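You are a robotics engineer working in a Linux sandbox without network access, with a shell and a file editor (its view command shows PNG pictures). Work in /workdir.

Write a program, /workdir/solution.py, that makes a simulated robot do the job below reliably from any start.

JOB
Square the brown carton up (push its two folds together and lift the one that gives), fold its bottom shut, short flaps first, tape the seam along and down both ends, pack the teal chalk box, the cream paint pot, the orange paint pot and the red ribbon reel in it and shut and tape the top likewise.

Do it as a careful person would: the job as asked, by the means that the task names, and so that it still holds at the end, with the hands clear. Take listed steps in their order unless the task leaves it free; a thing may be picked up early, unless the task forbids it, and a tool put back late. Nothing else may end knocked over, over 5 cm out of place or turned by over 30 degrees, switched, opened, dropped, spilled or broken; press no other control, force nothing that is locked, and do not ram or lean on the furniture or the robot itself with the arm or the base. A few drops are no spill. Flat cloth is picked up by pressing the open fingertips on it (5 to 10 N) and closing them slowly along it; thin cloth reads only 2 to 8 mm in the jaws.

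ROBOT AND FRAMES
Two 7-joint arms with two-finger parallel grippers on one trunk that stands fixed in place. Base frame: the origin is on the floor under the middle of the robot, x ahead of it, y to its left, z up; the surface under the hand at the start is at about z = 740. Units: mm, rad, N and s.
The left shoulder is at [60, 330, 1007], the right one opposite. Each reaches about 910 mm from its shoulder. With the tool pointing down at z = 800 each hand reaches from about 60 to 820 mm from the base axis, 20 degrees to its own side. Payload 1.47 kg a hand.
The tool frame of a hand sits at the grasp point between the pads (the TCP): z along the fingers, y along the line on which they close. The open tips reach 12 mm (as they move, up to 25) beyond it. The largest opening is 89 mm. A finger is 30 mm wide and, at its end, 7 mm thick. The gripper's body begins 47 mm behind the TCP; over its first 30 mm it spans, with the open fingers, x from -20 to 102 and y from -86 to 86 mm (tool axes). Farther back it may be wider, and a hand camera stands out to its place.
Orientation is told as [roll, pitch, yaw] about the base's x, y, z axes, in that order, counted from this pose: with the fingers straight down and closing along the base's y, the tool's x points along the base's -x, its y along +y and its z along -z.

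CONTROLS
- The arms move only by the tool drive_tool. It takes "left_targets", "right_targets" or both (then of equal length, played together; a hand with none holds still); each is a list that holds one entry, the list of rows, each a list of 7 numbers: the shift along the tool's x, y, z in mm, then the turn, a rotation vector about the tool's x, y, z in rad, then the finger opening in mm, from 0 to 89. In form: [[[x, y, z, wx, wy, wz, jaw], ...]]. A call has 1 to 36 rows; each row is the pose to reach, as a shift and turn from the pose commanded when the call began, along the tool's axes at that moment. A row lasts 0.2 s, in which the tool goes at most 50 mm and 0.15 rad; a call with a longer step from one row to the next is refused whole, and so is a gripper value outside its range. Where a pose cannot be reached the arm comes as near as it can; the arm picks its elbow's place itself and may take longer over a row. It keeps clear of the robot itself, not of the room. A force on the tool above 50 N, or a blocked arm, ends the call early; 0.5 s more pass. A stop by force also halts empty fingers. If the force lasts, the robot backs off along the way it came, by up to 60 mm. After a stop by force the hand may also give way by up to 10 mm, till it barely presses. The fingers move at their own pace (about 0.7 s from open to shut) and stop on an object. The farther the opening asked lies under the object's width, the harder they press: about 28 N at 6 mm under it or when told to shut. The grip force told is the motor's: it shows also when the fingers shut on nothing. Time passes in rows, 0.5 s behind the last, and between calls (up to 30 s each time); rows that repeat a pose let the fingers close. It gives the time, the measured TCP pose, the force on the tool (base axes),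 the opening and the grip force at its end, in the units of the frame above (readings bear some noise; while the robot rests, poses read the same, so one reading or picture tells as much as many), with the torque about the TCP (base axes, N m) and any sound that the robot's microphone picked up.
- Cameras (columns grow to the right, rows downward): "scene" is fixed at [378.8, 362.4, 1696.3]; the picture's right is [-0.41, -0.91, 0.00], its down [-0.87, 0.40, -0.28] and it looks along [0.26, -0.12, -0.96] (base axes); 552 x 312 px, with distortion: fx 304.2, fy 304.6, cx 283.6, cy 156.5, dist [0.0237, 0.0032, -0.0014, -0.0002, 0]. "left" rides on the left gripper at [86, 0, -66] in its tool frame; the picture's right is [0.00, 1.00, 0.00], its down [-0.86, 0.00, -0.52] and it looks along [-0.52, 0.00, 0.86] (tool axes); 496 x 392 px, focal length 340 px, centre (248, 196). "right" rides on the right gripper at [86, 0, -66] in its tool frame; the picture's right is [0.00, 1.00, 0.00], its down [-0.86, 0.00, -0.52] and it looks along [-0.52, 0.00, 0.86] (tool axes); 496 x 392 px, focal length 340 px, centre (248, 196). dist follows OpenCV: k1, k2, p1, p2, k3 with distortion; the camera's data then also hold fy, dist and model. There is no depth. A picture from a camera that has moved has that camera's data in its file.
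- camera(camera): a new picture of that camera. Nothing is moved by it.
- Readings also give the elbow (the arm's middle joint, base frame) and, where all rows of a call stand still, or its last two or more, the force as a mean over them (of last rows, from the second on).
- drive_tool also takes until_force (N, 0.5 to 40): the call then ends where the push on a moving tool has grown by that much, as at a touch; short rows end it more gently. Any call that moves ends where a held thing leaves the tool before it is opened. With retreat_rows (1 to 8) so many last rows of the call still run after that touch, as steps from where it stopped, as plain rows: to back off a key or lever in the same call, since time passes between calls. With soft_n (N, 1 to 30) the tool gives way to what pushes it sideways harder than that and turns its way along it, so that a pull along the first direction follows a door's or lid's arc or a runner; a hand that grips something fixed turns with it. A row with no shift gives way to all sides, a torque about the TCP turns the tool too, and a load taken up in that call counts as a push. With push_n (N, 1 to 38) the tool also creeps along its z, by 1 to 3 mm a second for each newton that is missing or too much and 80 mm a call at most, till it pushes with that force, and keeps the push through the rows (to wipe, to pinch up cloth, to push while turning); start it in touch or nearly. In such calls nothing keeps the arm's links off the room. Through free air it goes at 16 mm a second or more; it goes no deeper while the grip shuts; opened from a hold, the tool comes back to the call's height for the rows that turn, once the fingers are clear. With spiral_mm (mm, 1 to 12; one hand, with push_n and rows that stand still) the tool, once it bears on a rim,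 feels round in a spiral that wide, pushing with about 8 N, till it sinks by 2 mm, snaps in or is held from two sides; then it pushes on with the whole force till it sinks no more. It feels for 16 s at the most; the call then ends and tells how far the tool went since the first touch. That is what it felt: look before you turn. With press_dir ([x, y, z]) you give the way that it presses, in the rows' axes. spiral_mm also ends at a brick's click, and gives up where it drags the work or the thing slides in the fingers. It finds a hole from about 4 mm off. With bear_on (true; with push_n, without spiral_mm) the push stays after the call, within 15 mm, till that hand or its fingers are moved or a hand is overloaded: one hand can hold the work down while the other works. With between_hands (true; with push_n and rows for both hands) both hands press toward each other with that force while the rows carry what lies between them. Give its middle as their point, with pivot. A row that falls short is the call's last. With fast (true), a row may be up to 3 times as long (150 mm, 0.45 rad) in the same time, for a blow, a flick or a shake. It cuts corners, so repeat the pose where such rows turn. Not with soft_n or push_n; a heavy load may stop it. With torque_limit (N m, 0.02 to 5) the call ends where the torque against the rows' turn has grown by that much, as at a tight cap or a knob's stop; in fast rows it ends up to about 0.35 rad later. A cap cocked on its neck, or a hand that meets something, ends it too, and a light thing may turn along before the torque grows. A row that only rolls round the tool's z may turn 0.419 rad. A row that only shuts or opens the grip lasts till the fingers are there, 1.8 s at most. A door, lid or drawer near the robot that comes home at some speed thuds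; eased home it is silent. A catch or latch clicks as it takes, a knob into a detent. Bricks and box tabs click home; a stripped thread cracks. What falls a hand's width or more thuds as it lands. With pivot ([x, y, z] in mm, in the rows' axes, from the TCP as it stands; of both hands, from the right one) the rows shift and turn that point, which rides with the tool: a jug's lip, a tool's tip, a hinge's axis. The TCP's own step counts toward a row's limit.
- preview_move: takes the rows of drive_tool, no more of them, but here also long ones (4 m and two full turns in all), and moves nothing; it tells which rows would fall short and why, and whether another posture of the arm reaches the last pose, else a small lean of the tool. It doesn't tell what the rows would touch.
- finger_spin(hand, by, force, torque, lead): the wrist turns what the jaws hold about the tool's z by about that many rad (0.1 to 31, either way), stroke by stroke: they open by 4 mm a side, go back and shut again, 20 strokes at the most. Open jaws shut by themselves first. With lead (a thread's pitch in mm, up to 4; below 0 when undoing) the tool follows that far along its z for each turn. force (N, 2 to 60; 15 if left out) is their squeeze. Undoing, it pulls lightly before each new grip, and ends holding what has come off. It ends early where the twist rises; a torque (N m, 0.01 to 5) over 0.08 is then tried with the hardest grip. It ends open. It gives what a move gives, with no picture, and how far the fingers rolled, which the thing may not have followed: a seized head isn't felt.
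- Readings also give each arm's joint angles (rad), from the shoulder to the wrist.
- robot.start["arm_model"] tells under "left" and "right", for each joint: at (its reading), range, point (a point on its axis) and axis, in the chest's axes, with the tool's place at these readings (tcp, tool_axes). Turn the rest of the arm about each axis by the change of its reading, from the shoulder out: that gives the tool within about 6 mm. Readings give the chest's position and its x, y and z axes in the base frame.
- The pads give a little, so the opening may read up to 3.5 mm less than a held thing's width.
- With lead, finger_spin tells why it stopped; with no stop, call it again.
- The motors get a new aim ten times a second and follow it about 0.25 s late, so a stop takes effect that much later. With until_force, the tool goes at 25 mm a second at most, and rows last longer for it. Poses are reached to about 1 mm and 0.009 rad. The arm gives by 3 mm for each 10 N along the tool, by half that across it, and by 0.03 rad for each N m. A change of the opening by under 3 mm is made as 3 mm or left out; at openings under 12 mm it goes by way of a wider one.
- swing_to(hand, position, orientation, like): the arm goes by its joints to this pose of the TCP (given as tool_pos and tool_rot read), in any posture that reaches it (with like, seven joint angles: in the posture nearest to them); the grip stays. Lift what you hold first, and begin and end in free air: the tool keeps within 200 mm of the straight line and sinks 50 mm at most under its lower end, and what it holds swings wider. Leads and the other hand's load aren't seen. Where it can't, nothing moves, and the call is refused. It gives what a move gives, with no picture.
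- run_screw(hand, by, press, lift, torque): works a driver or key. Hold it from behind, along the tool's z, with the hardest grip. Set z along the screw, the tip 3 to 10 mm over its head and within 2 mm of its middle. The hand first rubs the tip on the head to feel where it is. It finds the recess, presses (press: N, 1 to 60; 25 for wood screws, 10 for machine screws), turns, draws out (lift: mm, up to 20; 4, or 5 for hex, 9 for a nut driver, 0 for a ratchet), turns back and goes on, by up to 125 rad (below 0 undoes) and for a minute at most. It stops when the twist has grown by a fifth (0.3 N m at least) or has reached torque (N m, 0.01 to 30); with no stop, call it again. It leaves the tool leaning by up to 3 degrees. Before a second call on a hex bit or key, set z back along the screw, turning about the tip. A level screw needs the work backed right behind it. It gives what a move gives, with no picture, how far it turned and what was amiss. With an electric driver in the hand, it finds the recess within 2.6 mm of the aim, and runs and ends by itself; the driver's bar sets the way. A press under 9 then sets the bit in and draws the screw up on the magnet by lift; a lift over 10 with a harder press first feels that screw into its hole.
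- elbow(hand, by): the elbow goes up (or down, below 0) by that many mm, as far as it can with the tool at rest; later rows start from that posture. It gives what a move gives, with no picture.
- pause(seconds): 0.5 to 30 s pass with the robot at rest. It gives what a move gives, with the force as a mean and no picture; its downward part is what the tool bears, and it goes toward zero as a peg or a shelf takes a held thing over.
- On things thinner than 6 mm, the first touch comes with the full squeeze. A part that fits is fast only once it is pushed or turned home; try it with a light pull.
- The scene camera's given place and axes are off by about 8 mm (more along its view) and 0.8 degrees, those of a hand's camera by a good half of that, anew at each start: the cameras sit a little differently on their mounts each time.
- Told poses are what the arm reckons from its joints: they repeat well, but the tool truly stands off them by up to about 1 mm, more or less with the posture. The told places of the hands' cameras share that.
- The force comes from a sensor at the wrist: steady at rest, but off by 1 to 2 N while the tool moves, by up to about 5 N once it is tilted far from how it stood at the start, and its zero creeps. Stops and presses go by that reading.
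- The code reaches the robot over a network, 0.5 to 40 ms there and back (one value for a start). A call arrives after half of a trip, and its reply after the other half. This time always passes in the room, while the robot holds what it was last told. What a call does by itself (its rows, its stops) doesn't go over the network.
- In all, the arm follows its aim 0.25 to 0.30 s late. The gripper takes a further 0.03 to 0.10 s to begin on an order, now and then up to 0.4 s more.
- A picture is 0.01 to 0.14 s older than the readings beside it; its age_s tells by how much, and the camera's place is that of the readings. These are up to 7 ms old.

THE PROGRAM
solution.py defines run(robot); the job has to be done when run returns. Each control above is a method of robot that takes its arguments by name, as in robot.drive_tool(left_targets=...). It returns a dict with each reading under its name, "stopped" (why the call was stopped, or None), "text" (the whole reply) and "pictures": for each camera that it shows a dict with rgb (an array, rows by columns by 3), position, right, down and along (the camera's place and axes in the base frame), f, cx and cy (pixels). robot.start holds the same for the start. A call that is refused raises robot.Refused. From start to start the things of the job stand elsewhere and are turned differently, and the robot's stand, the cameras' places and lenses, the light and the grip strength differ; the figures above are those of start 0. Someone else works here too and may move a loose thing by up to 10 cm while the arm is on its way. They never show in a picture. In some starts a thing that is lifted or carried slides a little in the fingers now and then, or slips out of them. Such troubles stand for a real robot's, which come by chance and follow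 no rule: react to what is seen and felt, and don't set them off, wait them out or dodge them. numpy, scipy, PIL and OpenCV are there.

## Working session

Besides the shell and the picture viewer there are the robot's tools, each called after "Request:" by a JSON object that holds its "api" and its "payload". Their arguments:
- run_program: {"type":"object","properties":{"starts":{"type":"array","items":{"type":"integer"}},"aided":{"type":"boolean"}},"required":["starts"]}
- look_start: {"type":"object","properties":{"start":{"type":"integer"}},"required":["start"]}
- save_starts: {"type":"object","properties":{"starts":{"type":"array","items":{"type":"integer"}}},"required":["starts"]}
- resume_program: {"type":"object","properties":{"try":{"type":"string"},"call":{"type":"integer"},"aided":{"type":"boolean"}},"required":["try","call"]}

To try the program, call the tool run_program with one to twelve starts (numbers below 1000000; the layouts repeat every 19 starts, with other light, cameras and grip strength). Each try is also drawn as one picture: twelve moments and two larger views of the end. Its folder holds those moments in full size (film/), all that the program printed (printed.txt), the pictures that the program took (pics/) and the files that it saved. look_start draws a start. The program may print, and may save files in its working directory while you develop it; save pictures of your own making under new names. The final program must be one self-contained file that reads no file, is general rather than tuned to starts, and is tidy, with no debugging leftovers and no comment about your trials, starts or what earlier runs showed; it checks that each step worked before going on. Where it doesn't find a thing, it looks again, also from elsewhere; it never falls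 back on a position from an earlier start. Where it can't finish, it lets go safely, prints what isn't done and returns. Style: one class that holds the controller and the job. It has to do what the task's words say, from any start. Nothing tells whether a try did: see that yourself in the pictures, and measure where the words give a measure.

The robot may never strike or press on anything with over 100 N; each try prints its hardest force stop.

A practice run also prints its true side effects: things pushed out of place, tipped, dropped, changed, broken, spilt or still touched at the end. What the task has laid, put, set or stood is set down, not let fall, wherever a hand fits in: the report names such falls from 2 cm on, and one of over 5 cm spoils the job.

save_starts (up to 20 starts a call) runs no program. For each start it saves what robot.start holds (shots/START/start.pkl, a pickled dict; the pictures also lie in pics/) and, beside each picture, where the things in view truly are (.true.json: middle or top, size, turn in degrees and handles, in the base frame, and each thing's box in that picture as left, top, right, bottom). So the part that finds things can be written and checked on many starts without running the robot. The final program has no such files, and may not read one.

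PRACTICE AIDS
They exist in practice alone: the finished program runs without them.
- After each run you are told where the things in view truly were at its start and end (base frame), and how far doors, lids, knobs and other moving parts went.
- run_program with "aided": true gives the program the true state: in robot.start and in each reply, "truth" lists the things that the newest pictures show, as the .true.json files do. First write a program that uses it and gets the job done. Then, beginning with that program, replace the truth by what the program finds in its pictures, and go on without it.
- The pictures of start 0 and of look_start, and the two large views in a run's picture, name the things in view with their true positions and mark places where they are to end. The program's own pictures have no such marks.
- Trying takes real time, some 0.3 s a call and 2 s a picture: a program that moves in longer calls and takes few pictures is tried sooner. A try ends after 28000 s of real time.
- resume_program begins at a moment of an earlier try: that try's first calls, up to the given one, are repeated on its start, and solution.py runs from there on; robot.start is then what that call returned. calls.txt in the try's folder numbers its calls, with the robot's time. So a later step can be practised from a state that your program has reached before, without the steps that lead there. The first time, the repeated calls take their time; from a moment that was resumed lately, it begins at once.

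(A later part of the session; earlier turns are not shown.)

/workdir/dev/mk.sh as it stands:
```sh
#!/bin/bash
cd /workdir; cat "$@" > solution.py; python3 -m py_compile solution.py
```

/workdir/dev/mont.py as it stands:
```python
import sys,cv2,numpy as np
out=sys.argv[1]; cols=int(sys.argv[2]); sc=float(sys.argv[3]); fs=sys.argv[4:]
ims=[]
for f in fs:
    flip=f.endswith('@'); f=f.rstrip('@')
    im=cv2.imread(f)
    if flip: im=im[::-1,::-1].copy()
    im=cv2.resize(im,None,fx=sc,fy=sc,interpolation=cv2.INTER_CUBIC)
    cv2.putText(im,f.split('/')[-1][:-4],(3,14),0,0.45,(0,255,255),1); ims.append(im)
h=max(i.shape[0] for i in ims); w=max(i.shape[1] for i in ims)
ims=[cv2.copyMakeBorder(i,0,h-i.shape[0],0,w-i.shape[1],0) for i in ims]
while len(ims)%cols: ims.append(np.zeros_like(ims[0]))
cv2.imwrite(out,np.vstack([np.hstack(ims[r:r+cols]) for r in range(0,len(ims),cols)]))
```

Request:
{"api": "run_program", "payload": {"starts": [16], "aided": true}}

```text
start 16: the program ran to its end; ended at 70 s after 37 calls; force stops 0; side effects: none; picture: runs/003_start16/film.png
truly, at the start (base frame, mm): brown carton middle [485.0, 150.0, 742.0], turned -90.0 degrees; teal chalk box middle [566.0, 488.0, 752.0], turned -26.0 degrees; brown carton inside top [443.0, 150.0, 818.0], turned -90.0 degrees; cream paint pot middle [349.0, 390.0, 767.0], turned -175.0 degrees; orange paint pot middle [674.0, 435.0, 767.0], turned -33.0 degrees; red ribbon reel middle [712.0, 340.0, 755.0], turned -7.0 degrees; brown carton back wall middle [485.0, 0.0, 751.0], turned to 178.0 degrees (shut 90.0, open 0.0); brown carton back bottom flap middle [399.0, 0.0, 751.0], turned to 0.0 degrees (shut 90.0, open 0.0); brown carton front bottom flap middle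 [399.0, 150.0, 742.0], turned to 0.0 degrees (shut 90.0, open 0.0); brown carton left wall middle [485.0, 185.0, 748.0], turned to 2.0 degrees (shut 90.0, open 0.0); brown carton left bottom flap middle [403.0, 185.0, 748.0], turned to 0.0 degrees (shut 90.0, open 0.0); brown carton back top flap middle [571.0, 0.0, 751.0], turned to 0.0 degrees (shut 90.0, open 0.0); brown carton front top flap middle [571.0, 150.0, 742.0], turned to 0.0 degrees (shut 90.0, open 0.0); brown carton left top flap middle [567.0, 185.0, 748.0], turned to 0.0 degrees (shut 90.0, open 0.0); carton leaflet middle [824.0, 75.0, 873.0], turned -90.0 degrees; red tape gun middle [519.0, -246.0, 769.0], turned 10.0 degrees
truly, at the end (base frame, mm): brown carton middle [486.0, 164.0, 742.0], turned -90.0 degrees; teal chalk box middle [566.0, 488.0, 752.0], turned -26.0 degrees; brown carton inside top [443.0, 164.0, 818.0], turned -90.0 degrees; cream paint pot middle [349.0, 390.0, 767.0], turned -175.0 degrees; orange paint pot middle [674.0, 435.0, 767.0], turned -33.0 degrees; red ribbon reel middle [712.0, 340.0, 755.0], turned -7.0 degrees; brown carton left wall middle [486.0, 199.0, 748.0], turned to 2.0 degrees (shut 90.0, open 0.0); brown carton left bottom flap middle [403.0, 200.0, 748.0], turned to 0.0 degrees (shut 90.0, open 0.0); brown carton front bottom flap middle [399.0, 164.0, 742.0], turned to -0.0 degrees (shut 90.0, open 0.0); brown carton left top flap middle [568.0, 199.0, 748.0], turned to 0.0 degrees (shut 90.0, open 0.0); brown carton front top flap middle [572.0, 164.0, 742.0], turned to -0.0 degrees (shut 90.0, open 0.0); brown carton back wall middle [485.0, 14.0, 751.0], turned to 178.0 degrees (shut 90.0, open 0.0); brown carton back bottom flap middle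 [399.0, 15.0, 751.0], turned to 0.0 degrees (shut 90.0, open 0.0); brown carton back top flap middle [571.0, 14.0, 751.0], turned to 0.0 degrees (shut 90.0, open 0.0); red tape gun middle [519.0, -246.0, 769.0], turned 10.0 degrees; carton leaflet middle [824.0, 75.0, 873.0], turned -90.0 degrees
truly, parts that move: brown carton back wall turns from 90 (shut) to 0 (open) degrees: 178 at the start, 178 to 178 on the way, 178 at the end; brown carton back bottom flap turns from 90 (shut) to 0 (open) degrees: 0 at the start, 0 to 0 on the way, 0 at the end; brown carton front bottom flap turns from 90 (shut) to 0 (open) degrees: 0 at the start, 0 to 0 on the way, -0 at the end; brown carton left wall turns from 90 (shut) to 0 (open) degrees: 2 at the start, 2 to 2 on the way, 2 at the end; brown carton left bottom flap turns from 90 (shut) to 0 (open) degrees: 0 at the start, 0 to 0 on the way, 0 at the end; brown carton back top flap turns from 90 (shut) to 0 (open) degrees: 0 at the start, 0 to 0 on the way, 0 at the end; brown carton front top flap turns from 90 (shut) to 0 (open) degrees: 0 at the start, 0 to 0 on the way, -0 at the end; brown carton left top flap turns from 90 (shut) to 0 (open) degrees: 0 at the start, 0 to 0 on the way, 0 at the end
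, 'back T': 0.0, 'front T': -0.0}
30 t=37.9  l p[448.4, 255.3, 773.5] F[-0.3, 0.4, 0.1] w0.0 r p[484.8, -54.1, 844.5] F[0.2, 0.2, 0.2] w60.1 
 C ([486.0, 164.0, 742.0], -90.0, 0) {'left wall': 2.0, 'left B': 0.0, 'front B': -0.0, 'back wall': 178.0, 'right B': -0.0, 'left T': 0.0, 'back B': 0.0, 'back T': 0.0, 'front T': -0.0}
45 t=40.1  l p[448.4, 255.3, 773.5] F[-0.1, 0.3, 0.3] w0.0 r p[484.9, -31.3, 874.9] F[0.1, 0.4, 0.1] w60.1 
 C ([486.0, 164.0, 742.0], -90.0, 0) {'left wall': 2.0, 'left B': 0.0, 'front B': -0.0, 'back wall': 178.0, 'left T': 0.0, 'front T': -0.0, 'back B': 0.0, 'back T': 0.0}
60 t=42.2  l p[448.4, 255.3, 773.6] F[-0.1, 0.2, 0.2] w0.0 r p[484.9, 0.5, 899.1] F[0.2, 0.1, 0.2] w60.1 
 C ([486.0, 164.0, 742.0], -90.0, 0) {'left wall': 2.0, 'left B': 0.0, 'front B': -0.0, 'left T': 0.0, 'back wall': 178.0, 'front T': -0.0, 'back B': 0.0, 'back T': 0.0}
75 t=44.4  l p[448.4, 255.3, 773.6] F[-0.4, 0.2, 0.2] w0.0 r p[485.1, 36.0, 913.6] F[0.2, 0.0, 0.0] w60.1 
 C ([486.0, 164.0, 742.0], -90.0, 0) {'left wall': 2.0, 'left B': 0.0, 'front B': -0.0, 'left T': 0.0, 'front T': -0.0, 'back wall': 178.0, 'back B': 0.0, 'back T': 0.0}
90 t=46.5  l p[448.4, 255.3, 773.6] F[-0.1, 0.2, 0.3] w0.0 r p[485.4, 75.4, 918.4] F[0.3, 0.3, 0.2] w60.1 
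 C ([486.0, 164.0, 742.0], -90.0, 0) {'left wall': 2.0, 'left B': 0.0, 'front B': -0.0, 'left T': 0.0, 'front T': -0.0, 'back wall': 178.0, 'back T': 0.0, 'back B': 0.0}
 t=49.0  l p[448.4, 255.3, 773.6] F[-0.3, 0.2, 0.1] w0.0 r p[484.9, 45.0, 949.2] F[0.2, 0.0, -0.1] w60.1 
 C ([486.0, 164.0, 742.0], -90.0, 0) {'left wall': 2.0, 'left B': 0.0, 'front B': -0.0, 'left T': 0.0, 'front T': -0.0, 'back wall': 178.0, 'back B': 0.0, 'back T': 0.0}
 t=52.9  l p[448.4, 255.3, 773.6] F[-0.3, 0.3, 0.1] w0.0 r p[484.7, -14.6, 1008.9] F[0.2, 0.1, 0.2] w60.1 
 C ([486.0, 164.0, 742.0], -90.0, 0) {'left wall': 2.0, 'left B': 0.0, 'front B': -0.0, 'left T': 0.0, 'front T': -0.0, 'back wall': 178.0, 'back B': 0.0, 'back T': 0.0}
 C ([486.0, 164.0, 742.0], -90.0, 0) {'left wall': 2.0, 'left B': 0.0, 'front B': -0.0, 'left T': 0.0, 'front T': -0.0, 'back wall': 178.0, 'back B': 0.0, 'back T': 0.0}
 C ([486.0, 164.0, 742.0], -90.0, 0) {'left wall': 2.0, 'left B': 0.0, 'front B': -0.0, 'left T': 0.0, 'front T': -0.0, 'back wall': 178.0, 'back B': 0.0, 'back T': 0.0}
 C ([486.0, 164.0, 742.0], -90.0, 0) {'left wall': 2.0, 'left B': 0.0, 'front B': -0.0, 'left T': 0.0, 'front T': -0.0, 'back wall': 178.0, 'back B': 0.0, 'back T': 0.0}
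```

```bash
cd /workdir; d=$(ls -d runs/* | tail -1); cat $d/printed.txt | cut -c1-260; ls $d/pics/*.png
```

```text
STOP stopped in row 7 (right hand): the force on the tool changed by as much as was asked; the commanded pose now lies on the row's line, as far along as the tool got
touch r t=23.8 stopped in row 7 (right hand): the force on the tool changed by as much as was asked; the commanded pose now lies on the row's line, as far along as the tool got l p[448.4, 269.5, 777.4] F[-0.5, 0.9, 0.4] w0.0 r p[486.0, -100.8, 772.0] F[-0.2, 0
STOP stopped in row 4 (left hand): the force on the tool changed by as much as was asked; the commanded pose now lies on the row's line, as far along as the tool got
touch l t=25.2 stopped in row 4 (left hand): the force on the tool changed by as much as was asked; the commanded pose now lies on the row's line, as far along as the tool got l p[449.0, 269.5, 771.8] F[-0.3, 0.7, 1.5] w0.0 r p[485.9, -100.8, 772.1] F[-0.1, 0.
 t=27.5  l p[448.7, 269.4, 773.7] F[-0.1, 0.5, 0.7] w0.0 r p[485.0, -100.1, 774.0] F[0.1, 0.0, 0.2] w60.1 
 C ([485.0, 150.0, 742.0], -90.0, 0) {'left wall': 2.0, 'left B': 0.0, 'back wall': 178.0, 'front B': 0.0, 'back T': 0.0, 'back B': 0.0, 'left T': 0.0, 'front T': 0.0}
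 t=29.1  l p[448.3, 255.2, 773.6] F[-0.3, 0.4, 0.2] w0.0 r p[485.0, -100.1, 774.1] F[0.1, 0.0, 0.2] w60.1 
 C ([485.0, 150.0, 742.0], -90.0, 0) {'left wall': 2.0, 'left B': 0.0, 'back wall': 178.0, 'front B': 0.0, 'back T': 0.0, 'back B': 0.0, 'left T': 0.0, 'front T': 0.0}
push t=32.3  l p[448.4, 255.3, 773.6] F[-0.3, 0.5, -0.2] w0.0 r p[485.7, -75.8, 773.9] F[0.0, 0.0, 0.2] w60.1 
 C ([485.0, 162.0, 742.0], -90.0, 0) {'left wall': 2.0, 'left B': 0.0, 'back wall': 178.0, 'front B': 0.0, 'back T': 0.0, 'back B': 0.0, 'left T': 0.0, 'front T': 0.0}
5 t=33.2  l p[448.4, 255.3, 773.6] F[-0.1, -0.1, 0.1] w0.0 r p[484.8, -73.8, 782.1] F[0.1, -0.4, 0.0] w60.1 
 C ([486.0, 164.0, 742.0], -90.0, 0) {'left wall': 2.0, 'left B': 0.0, 'back wall': 178.0, 'right B': -0.0, 'front B': -0.0, 'back B': 0.0, 'back T': 0.0, 'left T': 0.0, 'front T': -0.0}
10 t=34.4  l p[448.4, 255.3, 773.6] F[0.0, 0.2, 0.1] w0.0 r p[485.3, -72.4, 794.9] F[0.0, 0.1, 0.0] w60.1 
 C ([486.0, 164.0, 742.0], -90.0, 0) {'left wall': 2.0, 'left B': 0.0, 'back wall': 178.0, 'front B': -0.0, 'right B': -0.0, 'back T': 0.0, 'back B': 0.0, 'left T': 0.0, 'front T': -0.0}
20 t=36.1  l p[448.4, 255.3, 773.6] F[-0.2, 0.3, -0.1] w0.0 r p[485.0, -65.5, 820.4] F[0.1, 0.2, 0.3] w60.1 
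 C ([486.0, 164.0, 742.0], -90.0, 0) {'left wall': 2.0, 'left B': 0.0, 'back wall': 178.0, 'front B': -0.0, 'right B': -0.0, 'left T': 0.0, 'back B': 0.0, 'back T': 0.0, 'front T': -0.0}
30 t=37.9  l p[448.4, 255.3, 773.5] F[-0.3, 0.4, 0.1] w0.0 r p[484.8, -54.1, 844.5] F[0.2, 0.2, 0.2] w60.1 
 C ([486.0, 164.0, 742.0], -90.0, 0) {'left wall': 2.0, 'left B': 0.0, 'front B': -0.0, 'back wall': 178.0, 'right B': -0.0, 'left T': 0.0, 'back B': 0.0, 'back T': 0.0, 'front T': -0.0}
45 t=40.1  l p[448.4, 255.3, 773.5] F[-0.1, 0.3, 0.3] w0.0 r p[484.9, -31.3, 874.9] F[0.1, 0.4, 0.1] w60.1 
 C ([486.0, 164.0, 742.0], -90.0, 0) {'left wall': 2.0, 'left B': 0.0, 'front B': -0.0, 'back wall': 178.0, 'left T': 0.0, 'front T': -0.0, 'back B': 0.0, 'back T': 0.0}
60 t=42.2  l p[448.4, 255.3, 773.6] F[-0.1, 0.2, 0.2] w0.0 r p[484.9, 0.5, 899.1] F[0.2, 0.1, 0.2] w60.1 
 C ([486.0, 164.0, 742.0], -90.0, 0) {'left wall': 2.0, 'left B': 0.0, 'front B': -0.0, 'left T': 0.0, 'back wall': 178.0, 'front T': -0.0, 'back B': 0.0, 'back T': 0.0}
75 t=44.4  l p[448.4, 255.3, 773.6] F[-0.4, 0.2, 0.2] w0.0 r p[485.1, 36.0, 913.6] F[0.2, 0.0, 0.0] w60.1 
 C ([486.0, 164.0, 742.0], -90.0, 0) {'left wall': 2.0, 'left B': 0.0, 'front B': -0.0, 'left T': 0.0, 'front T': -0.0, 'back wall': 178.0, 'back B': 0.0, 'back T': 0.0}
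90 t=46.5  l p[448.4, 255.3, 773.6] F[-0.1, 0.2, 0.3] w0.0 r p[485.4, 75.4, 918.4] F[0.3, 0.3, 0.2] w60.1 
 C ([486.0, 164.0, 742.0], -90.0, 0) {'left wall': 2.0, 'left B': 0.0, 'front B': -0.0, 'left T': 0.0, 'front T': -0.0, 'back wall': 178.0, 'back T': 0.0, 'back B': 0.0}
 t=49.0  l p[448.4, 255.3, 773.6] F[-0.3, 0.2, 0.1] w0.0 r p[484.9, 45.0, 949.2] F[0.2, 0.0, -0.1] w60.1 
 C ([486.0, 164.0, 742.0], -90.0, 0) {'left wall': 2.0, 'left B': 0.0, 'front B': -0.0, 'left T': 0.0, 'front T': -0.0, 'back wall': 178.0, 'back B': 0.0, 'back T': 0.0}
 t=52.9  l p[448.4, 255.3, 773.6] F[-0.3, 0.3, 0.1] w0.0 r p[484.7, -14.6, 1008.9] F[0.2, 0.1, 0.2] w60.1 
 C ([486.0, 164.0, 742.0], -90.0, 0) {'left wall': 2.0, 'left B': 0.0, 'front B': -0.0, 'left T': 0.0, 'front T': -0.0, 'back wall': 178.0, 'back B': 0.0, 'back T': 0.0}
 C ([486.0, 164.0, 742.0], -90.0, 0) {'left wall': 2.0, 'left B': 0.0, 'front B': -0.0, 'left T': 0.0, 'front T': -0.0, 'back wall': 178.0, 'back B': 0.0, 'back T': 0.0}
 C ([486.0, 164.0, 742.0], -90.0, 0) {'left wall': 2.0, 'left B': 0.0, 'front B': -0.0, 'left T': 0.0, 'front T': -0.0, 'back wall': 178.0, 'back B': 0.0, 'back T': 0.0}
 C ([486.0, 164.0, 742.0], -90.0, 0) {'left wall': 2.0, 'left B': 0.0, 'front B': -0.0, 'left T': 0.0, 'front T': -0.0, 'back wall': 178.0, 'back B': 0.0, 'back T': 0.0}
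runs/003_start16/pics/000_left.png
runs/003_start16/pics/000_right.png
runs/003_start16/pics/000_scene.png
runs/003_start16/pics/005_right.png
runs/003_start16/pics/007_right.png
runs/003_start16/pics/010_right.png
runs/003_start16/pics/020_scene.png
runs/003_start16/pics/023_right.png
runs/003_start16/pics/029_right.png
runs/003_start16/pics/030_scene.png
runs/003_start16/pics/036_right.png
runs/003_start16/pics/037_scene.png
runs/003_start16/pics/041_scene.png
```

```bash
cd /workdir/runs/003_start16/pics && python3 /workdir/dev/mont.py /workdir/pics/m.png 3 1.1 005_right.png@ 007_right.png@ 010_right.png@ 023_right.png 020_scene.png
```

```text
(no output)
```

View /workdir/pics/m.png

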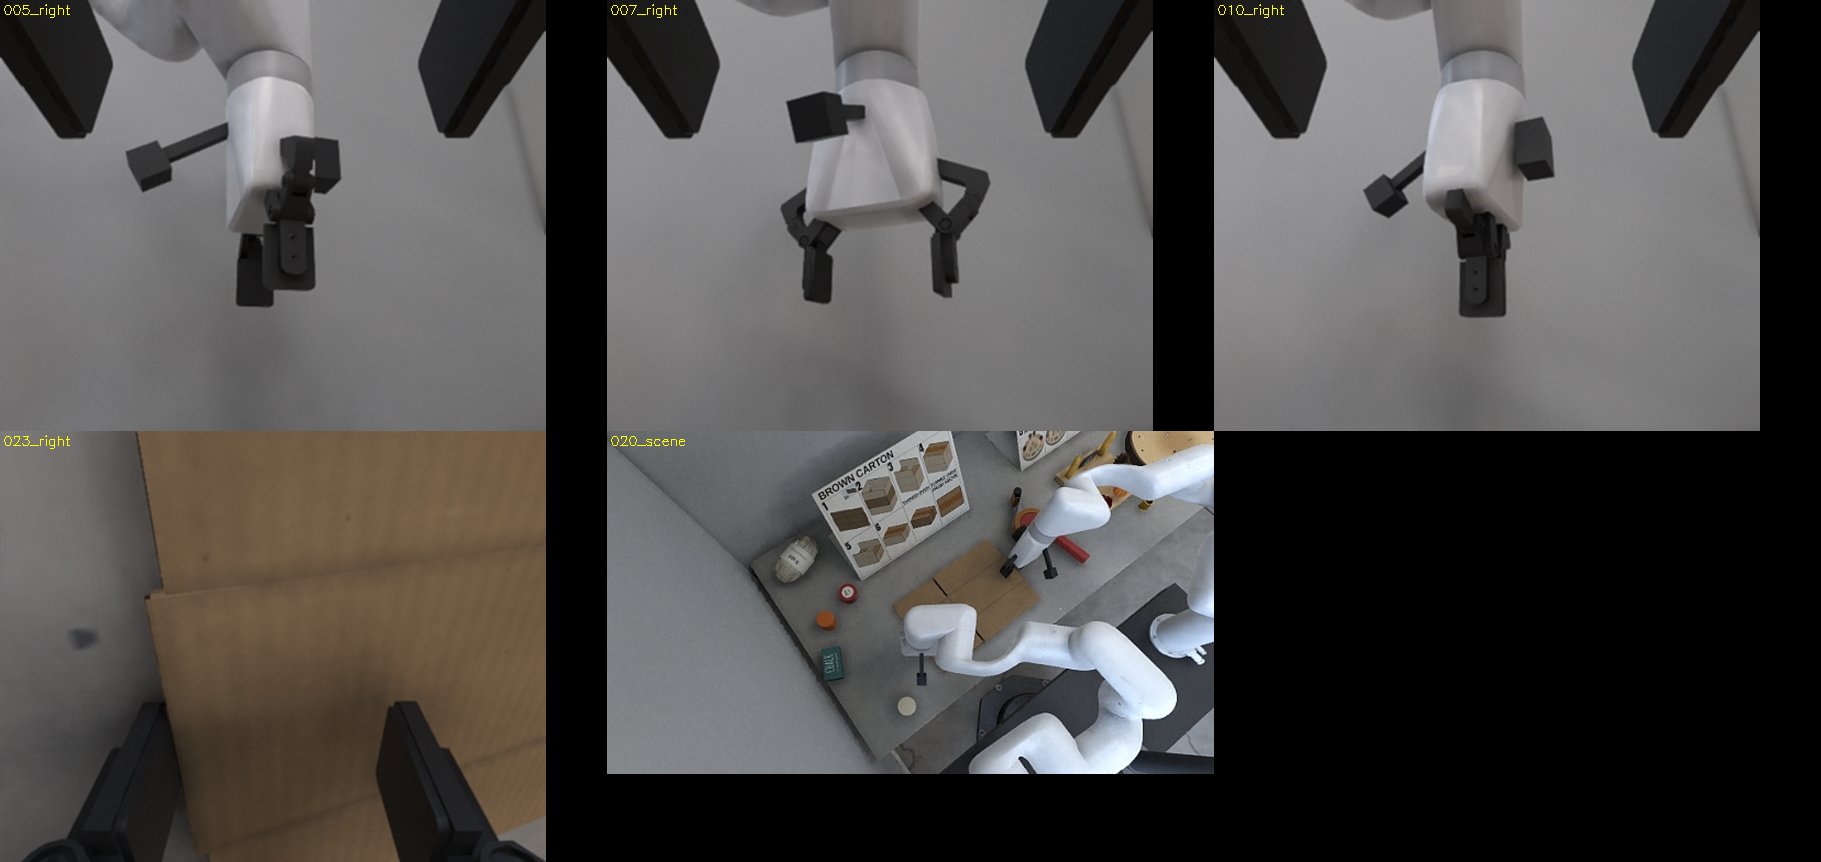

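```bash
cd /workdir && cat > dev/base.py <<'EOF'
import numpy as np, cv2, math, json, builtins, pickle
from scipy.spatial.transform import Rotation as Rot
np.set_printoptions(precision=1, suppress=True, linewidth=200)
def print(*a):
    with open('log.txt', 'a') as f: builtins.print(*a, file=f)
R0 = np.diag([-1.0, 1.0, -1.0])
def V(*a): return np.array(a, float)
def unit(v):
    v = np.asarray(v, float); return v / np.linalg.norm(v)
def rpy2R(r): return Rot.from_euler('xyz', r).as_matrix() @ R0
def R2rpy(R): return Rot.from_matrix(R @ R0).as_euler('xyz')
def rot(axis, deg): return Rot.from_rotvec(unit(axis) * math.radians(deg)).as_matrix()
def frame(z, x):
    z = unit(z); x = unit(np.asarray(x, float) - z * np.dot(x, z)); return np.column_stack([x, np.cross(z, x), z])
def tipz(w): return math.sqrt(55 ** 2 - (w / 2 - 9) ** 2) - 29.9
def sind(a): return math.sin(math.radians(a))
def cosd(a): return math.cos(math.radians(a))
X, Y, Z = np.eye(3)
H = ('left', 'right')
class Arm:
    def __init__(s, m, chest=(0, 0, 1007)):
        s.q0 = V(*m['at']); s.lo, s.hi = np.array(m['range']).T
        s.pt = np.array(m['point']) + V(*chest); s.ax = np.array([unit(a) for a in m['axis']])
        s.tcp = V(*m['tcp']) + V(*chest); s.R = Rot.from_matrix(np.array(m['tool_axes']).T).as_matrix()
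        s.K = [np.array([[0, -a[2], a[1]], [a[2], 0, -a[0]], [-a[1], a[0], 0]]) for a in s.ax]
        s.K2 = [k @ k for k in s.K]
    def fk(s, q):
        R = np.eye(3); t = np.zeros(3); P = []; A = []
        for i in range(7):
            P.append(R @ s.pt[i] + t); A.append(R @ s.ax[i]); d = q[i] - s.q0[i]
            R = R @ (np.eye(3) + math.sin(d) * s.K[i] + (1 - math.cos(d)) * s.K2[i]); t = P[-1] - R @ s.pt[i]
        return R @ s.tcp + t, R @ s.R, np.array(P), np.array(A)
    def ik(s, p, R, q, pull=0.0, iters=60):
        q = np.array(q, float)
        for it in range(iters):
            pc, Rc, P, A = s.fk(q)
            e = np.r_[(p - pc) / 300, Rot.from_matrix(R @ Rc.T).as_rotvec()]
            err = np.linalg.norm(e)
            if err < 1e-3 and (not pull or it > iters - 15): break
            J = np.vstack([np.cross(A, pc - P).T / 300, A.T])
            Ji = J.T @ np.linalg.inv(J @ J.T + 1e-3 * np.eye(6))
            dq = Ji @ e
            if pull and it < iters - 15:
                g = -q * V(0, 0, 1, 0, .15, 0, 0) + 3 * (np.maximum(0, s.lo + .35 - q) - np.maximum(0, q - s.hi + .35))
                dq += pull * (g - Ji @ (J @ g))
            q = np.clip(q + dq * min(1, 0.4 / max(np.abs(dq).max(), 1e-9)), s.lo + .02, s.hi - .02)
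        return q, err
    def solve(s, p, R):
        out = []
        d = p - s.pt[0]; q1 = math.atan2(d[1], d[0]) * np.sign(s.ax[0][2])
        for q5 in (0, 1.4, -1.4):
            for q7 in (0, 2, -2):
                q, err = s.ik(p, R, [q1, 0.1, 0, 1.8, q5, 1.2, q7], pull=0.3)
                if err < 3e-3 and all(np.abs(q - o).max() > .2 for o in out): out.append(q)
        return sorted(out, key=lambda q: q[2] ** 2 + .15 * q[4] ** 2 + .05 * q[6] ** 2 + (q[0] - q1) ** 2 * .3)
class B:
    def __init__(s, robot):
        s.r = robot; s.last = robot.start; s.cmd = {}; s.jaw = {}; s.truth = {}; s.n = 0
        s.take(robot.start)
        s.arm = {h: Arm(robot.start['arm_model'][h]) for h in H} if 'arm_model' in robot.start else None
        for h in H:
            s.sync(h); s.jaw[h] = min(89, s.last[h + '_width'])
            if s.last[h + '_finger_force'] > 5: s.jaw[h] = 0
        s.n = 0
    def take(s, rep):
        s.n += 1
        if 'left_tool_pos' in rep: s.last = rep
        s.lasttruth = rep.get('truth') or []
        for t in s.lasttruth: s.truth[t['name']] = t
        for k in rep:
            if not (k.startswith(('left', 'right', 'chest')) or k in ('stopped', 'text', 'clock', 'truth', 'pictures', 'taken', 'arm_model')): print('   >>', k, str(rep[k])[:200])
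        return rep
    def pose(s, h): return V(*s.last[h + '_tool_pos']), rpy2R(s.last[h + '_tool_rot'])
    def sync(s, h): s.cmd[h] = s.pose(h)
    def F(s, h): return V(*s.last[h + '_ft_force'])
    def q(s, h): return V(*s.last[h + '_joint angles'])
    def rows(s, h, poses):
        p0, Ra = s.cmd[h]; out = []
        for p, R, j in poses:
            out.append([float(v) for v in (*(Ra.T @ (p - p0)), *Rot.from_matrix(Ra.T @ R).as_rotvec(), j)])
        return out
    def check(s, h):
        p, R = s.pose(h); dp = np.linalg.norm(p - s.cmd[h][0]); da = Rot.from_matrix(R.T @ s.cmd[h][1]).magnitude()
        F = np.linalg.norm(s.F(h)); T = np.linalg.norm(s.last[h + '_torque'])
        if dp > 2.5 + .45 * F or da > .02 + .05 * T + .004 * F:
            print('   OFF', h, p - s.cmd[h][0], '%.3f' % da, 'q', s.last[h + '_joint angles'], [l[:200] for l in s.last['text'].split('\n') if 'row' in l or 'reach' in l]); s.sync(h)
    def play(s, paths, **kw):
        n = max(len(p) for p in paths.values())
        paths = {h: p + [p[-1]] * (n - len(p)) for h, p in paths.items()}
        for i in range(0, n, 36):
            a = {h + '_targets': [s.rows(h, p[i:i + 36])] for h, p in paths.items()}
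            rep = s.take(s.r.drive_tool(**a, **kw))
            for h, p in paths.items():
                e = p[i:i + 36][-1]; s.cmd[h] = e[:2]; s.jaw[h] = e[2]
            if rep['stopped']:
                if 'as much as was asked' not in rep['stopped']: print('STOP', rep['stopped'])
                for h in paths: s.sync(h)
                break
            for h in paths:
                if 'push_n' in kw or 'soft_n' in kw: s.sync(h)
                else: s.check(h)
        return rep
    def seg(s, a, b, step=40, turn=0.12, n=None):
        w = Rot.from_matrix(a[1].T @ b[1]).as_rotvec()
        if n is None: n = max(1, int(math.ceil(max(np.linalg.norm(b[0] - a[0]) / step, np.linalg.norm(w) / turn))))
        return [(a[0] + (b[0] - a[0]) * k / n, a[1] @ Rot.from_rotvec(w * k / n).as_matrix(), b[2]) for k in range(1, n + 1)]
    def path(s, h, *ways, step=40, turn=0.12):
        a = (*s.cmd[h], s.jaw[h]); out = []
        for w in ways:
            w = list(w) + [None] * (3 - len(w))
            b = tuple(a[i] if w[i] is None else w[i] for i in range(3))
            out += s.seg(a, b, step, turn); a = b
        return out
    def go(s, h, p=None, R=None, j=None, step=40, turn=0.12, **kw):
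        return s.play({h: s.path(h, (p, R, j), step=step, turn=turn)}, **kw)
    def by(s, h, d, **kw): return s.go(h, s.cmd[h][0] + np.asarray(d, float), **kw)
    def via(s, h, *ways, step=40, turn=0.12, **kw):
        return s.play({h: s.path(h, *ways, step=step, turn=turn)}, **kw)
    def grip(s, h, j): return s.play({h: [(*s.cmd[h], j)] * 2})
    def swing(s, h, p, R, like=None):
        if like is None:
            qs = s.arm[h].solve(p, R); like = qs[0] if qs else None
        kw = {} if like is None else {'like': [float(v) for v in like]}
        rep = s.take(s.r.swing_to(hand=h, position=[float(v) for v in p], orientation=[float(v) for v in R2rpy(R)], **kw))
        s.cmd[h] = (np.array(p, float), R)
        if rep['stopped']: print('STOP', rep['stopped']); s.sync(h)
        s.check(h)
        return rep
    def pic(s, c):
        return s.take(s.r.camera(camera=c))['pictures'][c]
    def snap(s, c, name):
        p = s.pic(c); cv2.imwrite('v_%s.png' % name, p['rgb'][:, :, ::-1])
        pickle.dump((p, s.lasttruth, {k: v for k, v in s.last.items() if k.startswith(('left', 'right'))}), open('v_%s.pkl' % name, 'wb')); return p
    def look(s, h, eye, at, up=Z):
        al = unit(at - eye); rt = unit(np.cross(al, up)); dn = np.cross(al, rt)
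        C = np.column_stack([rt, dn, al]); Ct = np.column_stack([V(0, 1, 0), unit(V(-.856, 0, -.517)), unit(V(-.517, 0, .856))])
        R = C @ Ct.T
        return eye - R @ V(86, 0, -66), R
    def cs(s):
        T = {t['name']: t for t in s.lasttruth}; c = T.get('brown carton')
        a = ' '.join('%s%s=%d' % (n[13], {'bott': 'B', 'top ': 'T', 'wall': 'W'}[n.split(' ', 3)[3][:4]], t['now']) for n, t in sorted(T.items()) if 'now' in t)
        return ('C%s y%d t%d ' % (V(*c['centre']).astype(int), c['yaw'], c['tilt']) if c else '') + a
    def fs(s, tag='', hands=H):
        L = s.last
        print('#%d' % s.n, tag, 'S' if L['stopped'] else '', *['%s%s F%s w%.0f |' % (h[0], V(*L[h + '_tool_pos']).round().astype(int), s.F(h), L[h + '_width']) for h in hands], s.cs())
EOF
cat > dev/e2.py <<'EOF'
def run(robot):
    b = B(robot)
    c = V(485,150,740)
    Rl = frame(-Z, -X)
    a=20
    Rr = rot(X,a)@frame(-Z,-X)
    w=60
    off = Rr@V(0,-w/2,tipz(w))   # inner tip edge of the lower finger
    fr = c+V(0,-260,0)
    b.play({'right': b.path('right',(V(450,0,950),Rr,w),(fr+V(0,-12,60)-off,)), 'left': b.path('left',(c+V(0,130,200),Rl,0),(c+V(0,130,80),))})
    b.go('right', fr+V(0,-12,15)-off); b.go('left', c+V(0,130,37))
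    b.go('right', fr+V(0,-12,-5)-off, step=3, until_force=3); b.fs('touch r')
    b.go('left', c+V(0,130,15), step=3, until_force=3); b.fs('touch l')
    b.by('right', V(0,0,2)); b.by('left', V(0,0,2)); b.pic('scene')
    b.by('left', V(0,-14,0), step=3); b.fs()
    b.by('right', V(0,25,0), step=2, until_force=5); b.fs('push')
    p0=b.cmd['right'][0]
    for th in [5,10,20,30,45,60,75,90]:
        b.go('right', p0+V(0,150*(1-cosd(th))+1,150*sind(th)-150*sind(2)), step=5); b.fs(th)
        if th in (30,90): b.snap('right','r%d'%th); b.snap('scene','s%d'%th)
    b.by('right', V(0,-30,30), step=5); b.fs()
    b.by('right', V(0,-60,60), step=5); b.snap('scene','end'); b.fs()
    for k in range(2):
        b.take(robot.pause(seconds=10)); b.fs()
EOF
cat > dev/lg.sh <<'EOF'
#!/bin/bash
cd /workdir; d=$(ls -d runs/* | tail -1); echo $d; cut -c1-${1:-250} $d/log.txt; tail -5 $d/printed.txt | cut -c1-250
EOF
cat > dev/mv.sh <<'EOF'
#!/bin/bash
# mv.sh cols scale names...
cd /workdir; d=$(ls -d runs/* | tail -1); cd $d; c=$1; s=$2; shift 2; fs=""
for n in "$@"; do if [[ $n == *@ ]]; then fs="$fs v_${n%@}.png@"; else fs="$fs v_$n.png"; fi; done
python3 /workdir/dev/mont.py /workdir/pics/m.png $c $s $fs
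EOF
chmod +x dev/*.sh; dev/mk.sh dev/base.py dev/e2.py
```

```text
(no output)
```

Request:
{"api": "run_program", "payload": {"starts": [16], "aided": true}}

```text
start 16: the program ran to its end; ended at 58 s after 27 calls; force stops 1, the hardest at 51 N; side effects: none; picture: runs/004_start16/film.png
truly, at the start (base frame, mm): brown carton middle [485.0, 150.0, 742.0], turned -90.0 degrees; teal chalk box middle [566.0, 488.0, 752.0], turned -26.0 degrees; brown carton inside top [443.0, 150.0, 818.0], turned -90.0 degrees; cream paint pot middle [349.0, 390.0, 767.0], turned -175.0 degrees; orange paint pot middle [674.0, 435.0, 767.0], turned -33.0 degrees; red ribbon reel middle [712.0, 340.0, 755.0], turned -7.0 degrees; brown carton back wall middle [485.0, 0.0, 751.0], turned to 178.0 degrees (shut 90.0, open 0.0); brown carton back bottom flap middle [399.0, 0.0, 751.0], turned to 0.0 degrees (shut 90.0, open 0.0); brown carton front bottom flap middle [399.0, 150.0, 742.0], turned to 0.0 degrees (shut 90.0, open 0.0); brown carton left wall middle [485.0, 185.0, 748.0], turned to 2.0 degrees (shut 90.0, open 0.0); brown carton left bottom flap middle [403.0, 185.0, 748.0], turned to 0.0 degrees (shut 90.0, open 0.0); brown carton back top flap middle [571.0, 0.0, 751.0], turned to 0.0 degrees (shut 90.0, open 0.0); brown carton front top flap middle [571.0, 150.0, 742.0], turned to 0.0 degrees (shut 90.0, open 0.0); brown carton left top flap middle [567.0, 185.0, 748.0], turned to 0.0 degrees (shut 90.0, open 0.0); carton leaflet middle [824.0, 75.0, 873.0], turned -90.0 degrees; red tape gun middle [519.0, -246.0, 769.0], turned 10.0 degrees
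truly, at the end (base frame, mm): brown carton middle [485.0, 176.0, 742.0], turned -89.0 degrees; teal chalk box middle [566.0, 488.0, 752.0], turned -26.0 degrees; brown carton inside top [443.0, 176.0, 818.0], turned -89.0 degrees; cream paint pot middle [349.0, 390.0, 767.0], turned -175.0 degrees; orange paint pot middle [674.0, 435.0, 767.0], turned -33.0 degrees; red ribbon reel middle [712.0, 340.0, 755.0], turned -7.0 degrees; brown carton left wall middle [485.0, 211.0, 748.0], turned to 2.0 degrees (shut 90.0, open 0.0); brown carton left bottom flap middle [402.0, 210.0, 748.0], turned to 0.2 degrees (shut 90.0, open 0.0); brown carton left top flap middle [567.0, 212.0, 748.0], turned to 0.2 degrees (shut 90.0, open 0.0); brown carton front bottom flap middle [399.0, 175.0, 742.0], turned to 0.0 degrees (shut 90.0, open 0.0); brown carton front top flap middle [572.0, 177.0, 742.0], turned to 0.0 degrees (shut 90.0, open 0.0); brown carton back wall middle [487.0, 26.0, 751.0], turned to 178.0 degrees (shut 90.0, open 0.0); brown carton back bottom flap middle [400.0, 25.0, 751.0], turned to 0.4 degrees (shut 90.0, open 0.0); brown carton back top flap middle [573.0, 27.0, 751.0], turned to 0.4 degrees (shut 90.0, open 0.0); red tape gun middle [519.0, -246.0, 769.0], turned 10.0 degrees; carton leaflet middle [824.0, 75.0, 873.0], turned -90.0 degrees
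truly, parts that move: brown carton back wall turns from 90 (shut) to 0 (open) degrees: 178 at the start, 178 to 178 on the way, 178 at the end; brown carton back bottom flap turns from 90 (shut) to 0 (open) degrees: 0 at the start, 0 to 0.5 on the way, 0.4 at the end; brown carton front bottom flap turns from 90 (shut) to 0 (open) degrees: 0 at the start, 0 to 0 on the way, 0 at the end; brown carton left wall turns from 90 (shut) to 0 (open) degrees: 2 at the start, 2 to 2 on the way, 2 at the end; brown carton left bottom flap turns from 90 (shut) to 0 (open) degrees: 0 at the start, 0 to 0.2 on the way, 0.2 at the end; brown carton back top flap turns from 90 (shut) to 0 (open) degrees: 0 at the start, 0 to 0.5 on the way, 0.4 at the end; brown carton front top flap turns from 90 (shut) to 0 (open) degrees: 0 at the start, 0 to 0 on the way, 0 at the end; brown carton left top flap turns from 90 (shut) to 0 (open) degrees: 0 at the start, 0 to 0.2 on the way, 0.2 at the end
```

```bash
cd /workdir; ls $(ls -d runs/* | tail -1); dev/lg.sh
```

```text
calls.txt
film
film.png
log.txt
pics
printed.txt
solution.py
v_end.pkl
v_end.png
v_r30.pkl
v_r30.png
v_r90.pkl
v_r90.png
v_s30.pkl
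v_s30.png
v_s90.pkl
v_s90.png
runs/004_start16
   >> stopped in row 7 (right hand) the force on the tool changed by as much as was asked; the commanded pose now lies on the row's line, as far along as the tool got
#4 touch r S l[485 280 777] F[-0.3  0.1  0.2] w0 | r[ 486 -101  772] F[-0.4  0.2  1.1] w60 | C[485 150 742] y-90 t0 bB=0 bT=0 bW=178 fB=0 fT=0 lB=0 lT=0 lW=2
   >> stopped in row 7 (left hand) the force on the tool changed by as much as was asked; the commanded pose now lies on the row's line, as far along as the tool got
#5 touch l S l[485 280 764] F[-0.3 -0.2  0.6] w0 | r[ 486 -101  772] F[-0.2 -0.1  0.7] w60 | C[485 150 742] y-90 t0 bB=0 bT=0 bW=178 fB=0 fT=0 lB=0 lT=0 lW=2
#9   l[485 266 766] F[0.  0.1 0. ] w0 | r[ 485 -101  774] F[ 0.2 -0.2  0.1] w60 | C[485 149 742] y-90 t0 bB=0 bT=0 bW=178 fB=0 fT=0 lB=0 lT=0 lW=2
   >> stopped in row 12 (right hand) the force on the tool changed by as much as was asked; the commanded pose now lies on the row's line, as far along as the tool got
#10 push S l[485 269 767] F[0.  1.2 0. ] w0 | r[486 -85 774] F[-0.1 -1.1  0.1] w60 | C[485 153 742] y-90 t0 bB=0 bT=0 bW=178 fB=0 fT=0 lB=0 lT=0 lW=2
#11 5  l[485 269 767] F[ 0.1  2.5 -0.3] w0 | r[485 -84 782] F[-0.1 -2.5 -0.4] w60 | C[485 153 744] y-90 t1 bB=0 bT=0 bW=178 fB=0 fT=0 lB=0 lT=0 lW=2
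#12 10  l[485 270 767] F[ 0.2  3.3 -0.3] w0 | r[486 -83 795] F[ 0.2 -3.5 -0.3] w60 | C[485 154 748] y-90 t3 bB=0 bT=0 bW=178 fB=0 fT=0 lB=0 lT=0 lW=2
#13 20  l[485 272 766] F[ 0.   5.9 -0.3] w0 | r[486 -78 820] F[-0.2 -5.9  0.2] w61 | C[485 156 755] y-90 t7 bB=0 bT=0 bW=178 fB=0 fT=0 lB=0 lT=0 lW=2
#14 30  l[485 274 766] F[-0.3 10.3 -0.4] w0 | r[487 -70 844] F[ -0.1 -10.5   1.7] w62 | C[485 160 763] y-90 t11 bB=0 bT=0 bW=178 fB=0 fT=0 lB=0 lT=0 lW=2
   OFF right [  2.7 -13.8   1.4] 0.024 q [-0.475, 0.284, 0.993, 2.189, 0.073, 0.644, -2.71] []
#17 45  l[484 281 766] F[-0.2 19.5 -0.7] w0 | r[489 -54 876] F[ -0.4 -22.4   5.9] w64 | C[485 169 772] y-89 t16 bB=0 bT=0 bW=178 fB=0 fT=0 lB=0 lT=0 lW=2 rB=0 rW=2
#18 60  l[484 294 768] F[ 0.9 40.   0.5] w0 | r[493 -24 904] F[ -0.9 -45.5  16.8] w70 | C[487 188 781] y-89 t21 bB=0 bT=0 bW=178 fB=0 fT=0 lB=0 lT=0 lW=2 rB=0 rW=2
   >> stops so far 1, the hardest at 51 N
   >> stopped in row 2 (right hand) the force on the tool passed its limit at 51 N (the readings are from after the stop); the commanded pose is now the measured one
STOP stopped in row 2 (right hand): the force on the tool passed its limit at 51 N (the readings are from after the stop); the commanded pose is now the measured one
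#19 75 S l[484 294 768] F[-0.3  0.6  0.9] w0 | r[493 -23 904] F[0.5 0.1 0.8] w72 | C[485 177 745] y-89 t0 bB=0 bT=0 bW=178 fB=0 fT=0 lB=0 lT=0 lW=2 rB=0 rW=2
   >> stops so far 1, the hardest at 51 N
#20 90  l[484 295 768] F[-0.1  0.2 -0.3] w0 | r[487  66 921] F[ 0.3  0.1 -0.1] w60 | C[485 176 742] y-89 t0 bB=0 bT=0 bW=178 fB=0 fT=0 lB=0 lT=0 lW=2 rB=0 rW=2
   >> stops so far 1, the hardest at 51 N
#23   l[484 295 768] F[-0.3  0.4  0. ] w0 | r[486  36 951] F[0.  0.2 0. ] w60 | C[485 176 742] y-89 t0 bB=0 bT=0 bW=178 fB=0 fT=0 lB=0 lT=0 lW=2
   >> stops so far 1, the hardest at 51 N
#25   l[484 294 768] F[ 0.   0.3 -0.1] w0 | r[ 486  -25 1010] F[-0.1  0.   0.3] w60 | C[485 176 742] y-89 t0 bB=0 bT=0 bW=178 fB=0 fT=0 lB=0 lT=0 lW=2
   >> stops so far 1, the hardest at 51 N
#26   l[484 294 768] F[0.2 0.  0.1] w0 | r[ 486  -25 1010] F[0.1 0.1 0.1] w60 | C[485 176 742] y-89 t0 bB=0 bT=0 bW=178 fB=0 fT=0 lB=0 lT=0 lW=2
   >> stops so far 1, the hardest at 51 N
#27   l[484 294 768] F[ 0.3  0.5 -0.1] w0 | r[ 486  -25 1010] F[0.1 0.2 0.1] w60 | C[485 176 742] y-89 t0 bB=0 bT=0 bW=178 fB=0 fT=0 lB=0 lT=0 lW=2
```

```bash
cd /workdir && python3 - <<'EOF'
s=open('dev/base.py').read()
s=s.replace("'%s%s=%d' %","'%s%s=%g' %").replace("if not (k.startswith(('left', 'right', 'chest'))","if not (k.startswith(('left', 'right', 'chest', 'stop'))")
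s=s.replace("for n, t in sorted(T.items()) if 'now' in t)","for n, t in sorted(T.items()) if 'now' in t and (abs(t['now']) >= 1 or 'wall' in n) and 'back wall' not in n)")
open('dev/base.py','w').write(s)
EOF
cat > dev/e2.py <<'EOF'
def run(robot):
    b = B(robot)
    c = V(485,150,740)
    p,R = b.look('right', V(330,-130,830), V(450,-100,745), up=-Z)
    b.go('right', p+V(0,0,100), R); b.go('right', p, R); b.snap('right','f1')
    p,R = b.look('right', V(320,80,830), V(400,80,745), up=-Z)
    b.go('right', p, R); b.snap('right','f2'); b.by('right',V(0,0,100))
    Rd = frame(-Z, -X)
    b.pic('scene')
    for al,ar in [(0,0),(15,-10),(-10,15)]:
        c = V(*b.truth['brown carton']['centre']); c[2]=740
        Rl = rot(X,-al)@Rd; Rr = rot(X,ar)@Rd
        w=0
        offr = Rr@V(0,4,24.4); offl = Rl@V(0,-4,24.4)
        fr = c+V(0,-260,0); fl = c+V(0,110,0)
        b.play({'right': b.path('right',(fr+V(0,-12,100)-offr,Rr,w),(fr+V(0,-12,12)-offr,)), 'left': b.path('left',(fl+V(0,12,200)-offl,Rl,0),(fl+V(0,12,12)-offl,))})
        b.by('right', V(0,0,-20), step=3, until_force=3); b.by('left', V(0,0,-20), step=3, until_force=3)
        b.by('right', V(0,0,1.5)); b.by('left', V(0,0,1.5)); b.fs('down')
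        b.by('left', V(0,-12,0), step=3); b.by('right', V(0,25,0), step=2, until_force=4); b.fs('push')
        for k in range(2):
            b.play({'right': b.path('right',(b.cmd['right'][0]+V(0,7,0),),step=2), 'left': b.path('left',(b.cmd['left'][0]+V(0,-7,0),),step=2)}); b.fs('more')
        for k in range(4):
            b.by('right', V(0,0,3), step=1); b.fs('lift')
        b.snap('right','l%d'%al)
        if b.truth['brown carton left wall']['now']>3: break
        b.by('right', V(0,0,-12), step=2)
        b.play({'right': b.path('right',(b.cmd['right'][0]+V(0,-25,0),),step=4), 'left': b.path('left',(b.cmd['left'][0]+V(0,25,0),),step=4)})
        b.play({h: b.path(h,(b.cmd[h][0]+V(0,0,80),)) for h in H}); b.pic('scene')
EOF
dev/mk.sh dev/base.py dev/e2.py
```

```text
(no output)
```

Request:
{"api": "run_program", "payload": {"starts": [16], "aided": true}}

```text
start 16: the program ran to its end; ended at 75 s after 61 calls; force stops 0; side effects: none; picture: runs/005_start16/film.png
truly, at the start (base frame, mm): brown carton middle [485.0, 150.0, 742.0], turned -90.0 degrees; teal chalk box middle [566.0, 488.0, 752.0], turned -26.0 degrees; brown carton inside top [443.0, 150.0, 818.0], turned -90.0 degrees; cream paint pot middle [349.0, 390.0, 767.0], turned -175.0 degrees; orange paint pot middle [674.0, 435.0, 767.0], turned -33.0 degrees; red ribbon reel middle [712.0, 340.0, 755.0], turned -7.0 degrees; brown carton back wall middle [485.0, 0.0, 751.0], turned to 178.0 degrees (shut 90.0, open 0.0); brown carton back bottom flap middle [399.0, 0.0, 751.0], turned to 0.0 degrees (shut 90.0, open 0.0); brown carton front bottom flap middle [399.0, 150.0, 742.0], turned to 0.0 degrees (shut 90.0, open 0.0); brown carton left wall middle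 [485.0, 185.0, 748.0], turned to 2.0 degrees (shut 90.0, open 0.0); brown carton left bottom flap middle [403.0, 185.0, 748.0], turned to 0.0 degrees (shut 90.0, open 0.0); brown carton back top flap middle [571.0, 0.0, 751.0], turned to 0.0 degrees (shut 90.0, open 0.0); brown carton front top flap middle [571.0, 150.0, 742.0], turned to 0.0 degrees (shut 90.0, open 0.0); brown carton left top flap middle [567.0, 185.0, 748.0], turned to 0.0 degrees (shut 90.0, open 0.0); carton leaflet middle [824.0, 75.0, 873.0], turned -90.0 degrees; red tape gun middle [519.0, -246.0, 769.0], turned 10.0 degrees
truly, at the end (base frame, mm): brown carton middle [486.0, 149.0, 742.0], turned -90.0 degrees; teal chalk box middle [566.0, 488.0, 752.0], turned -26.0 degrees; brown carton inside top [444.0, 149.0, 818.0], turned -90.0 degrees; cream paint pot middle [349.0, 390.0, 767.0], turned -175.0 degrees; orange paint pot middle [674.0, 435.0, 767.0], turned -33.0 degrees; red ribbon reel middle [712.0, 340.0, 755.0], turned -7.0 degrees; brown carton left wall middle [486.0, 184.0, 748.0], turned to 2.0 degrees (shut 90.0, open 0.0); brown carton right wall middle [486.0, -37.0, 744.0], turned to 2.0 degrees (shut 90.0, open 0.0); red tape gun middle [519.0, -246.0, 769.0], turned 10.0 degrees; brown carton left bottom flap middle [404.0, 184.0, 748.0], turned to 0.0 degrees (shut 90.0, open 0.0); brown carton left top flap middle [568.0, 184.0, 748.0], turned to 0.0 degrees (shut 90.0, open 0.0); brown carton right bottom flap middle [404.0, -37.0, 744.0], turned to -0.0 degrees (shut 90.0, open 0.0); brown carton back wall middle [486.0, -1.0, 751.0], turned to 178.0 degrees (shut 90.0, open 0.0); brown carton front bottom flap middle [400.0, 148.0, 742.0], turned to 0.0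 degrees (shut 90.0, open 0.0); brown carton front top flap middle [572.0, 149.0, 742.0], turned to 0.1 degrees (shut 90.0, open 0.0); brown carton back bottom flap middle [400.0, -1.0, 751.0], turned to 0.0 degrees (shut 90.0, open 0.0)
truly, parts that move: brown carton back wall turns from 90 (shut) to 0 (open) degrees: 178 at the start, 177.9 to 178 on the way, 178 at the end; brown carton back bottom flap turns from 90 (shut) to 0 (open) degrees: 0 at the start, 0 to 0 on the way, 0 at the end; brown carton front bottom flap turns from 90 (shut) to 0 (open) degrees: 0 at the start, 0 to 0 on the way, 0 at the end; brown carton left wall turns from 90 (shut) to 0 (open) degrees: 2 at the start, 2 to 2 on the way, 2 at the end; brown carton left bottom flap turns from 90 (shut) to 0 (open) degrees: 0 at the start, 0 to 0 on the way, 0 at the end; brown carton back top flap turns from 90 (shut) to 0 (open) degrees: 0 at the start, 0 to 0 on the way, 0 at the end; brown carton front top flap turns from 90 (shut) to 0 (open) degrees: 0 at the start, 0 to 0.1 on the way, 0.1 at the end; brown carton left top flap turns from 90 (shut) to 0 (open) degrees: 0 at the start, 0 to 0 on the way, 0 at the end
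```

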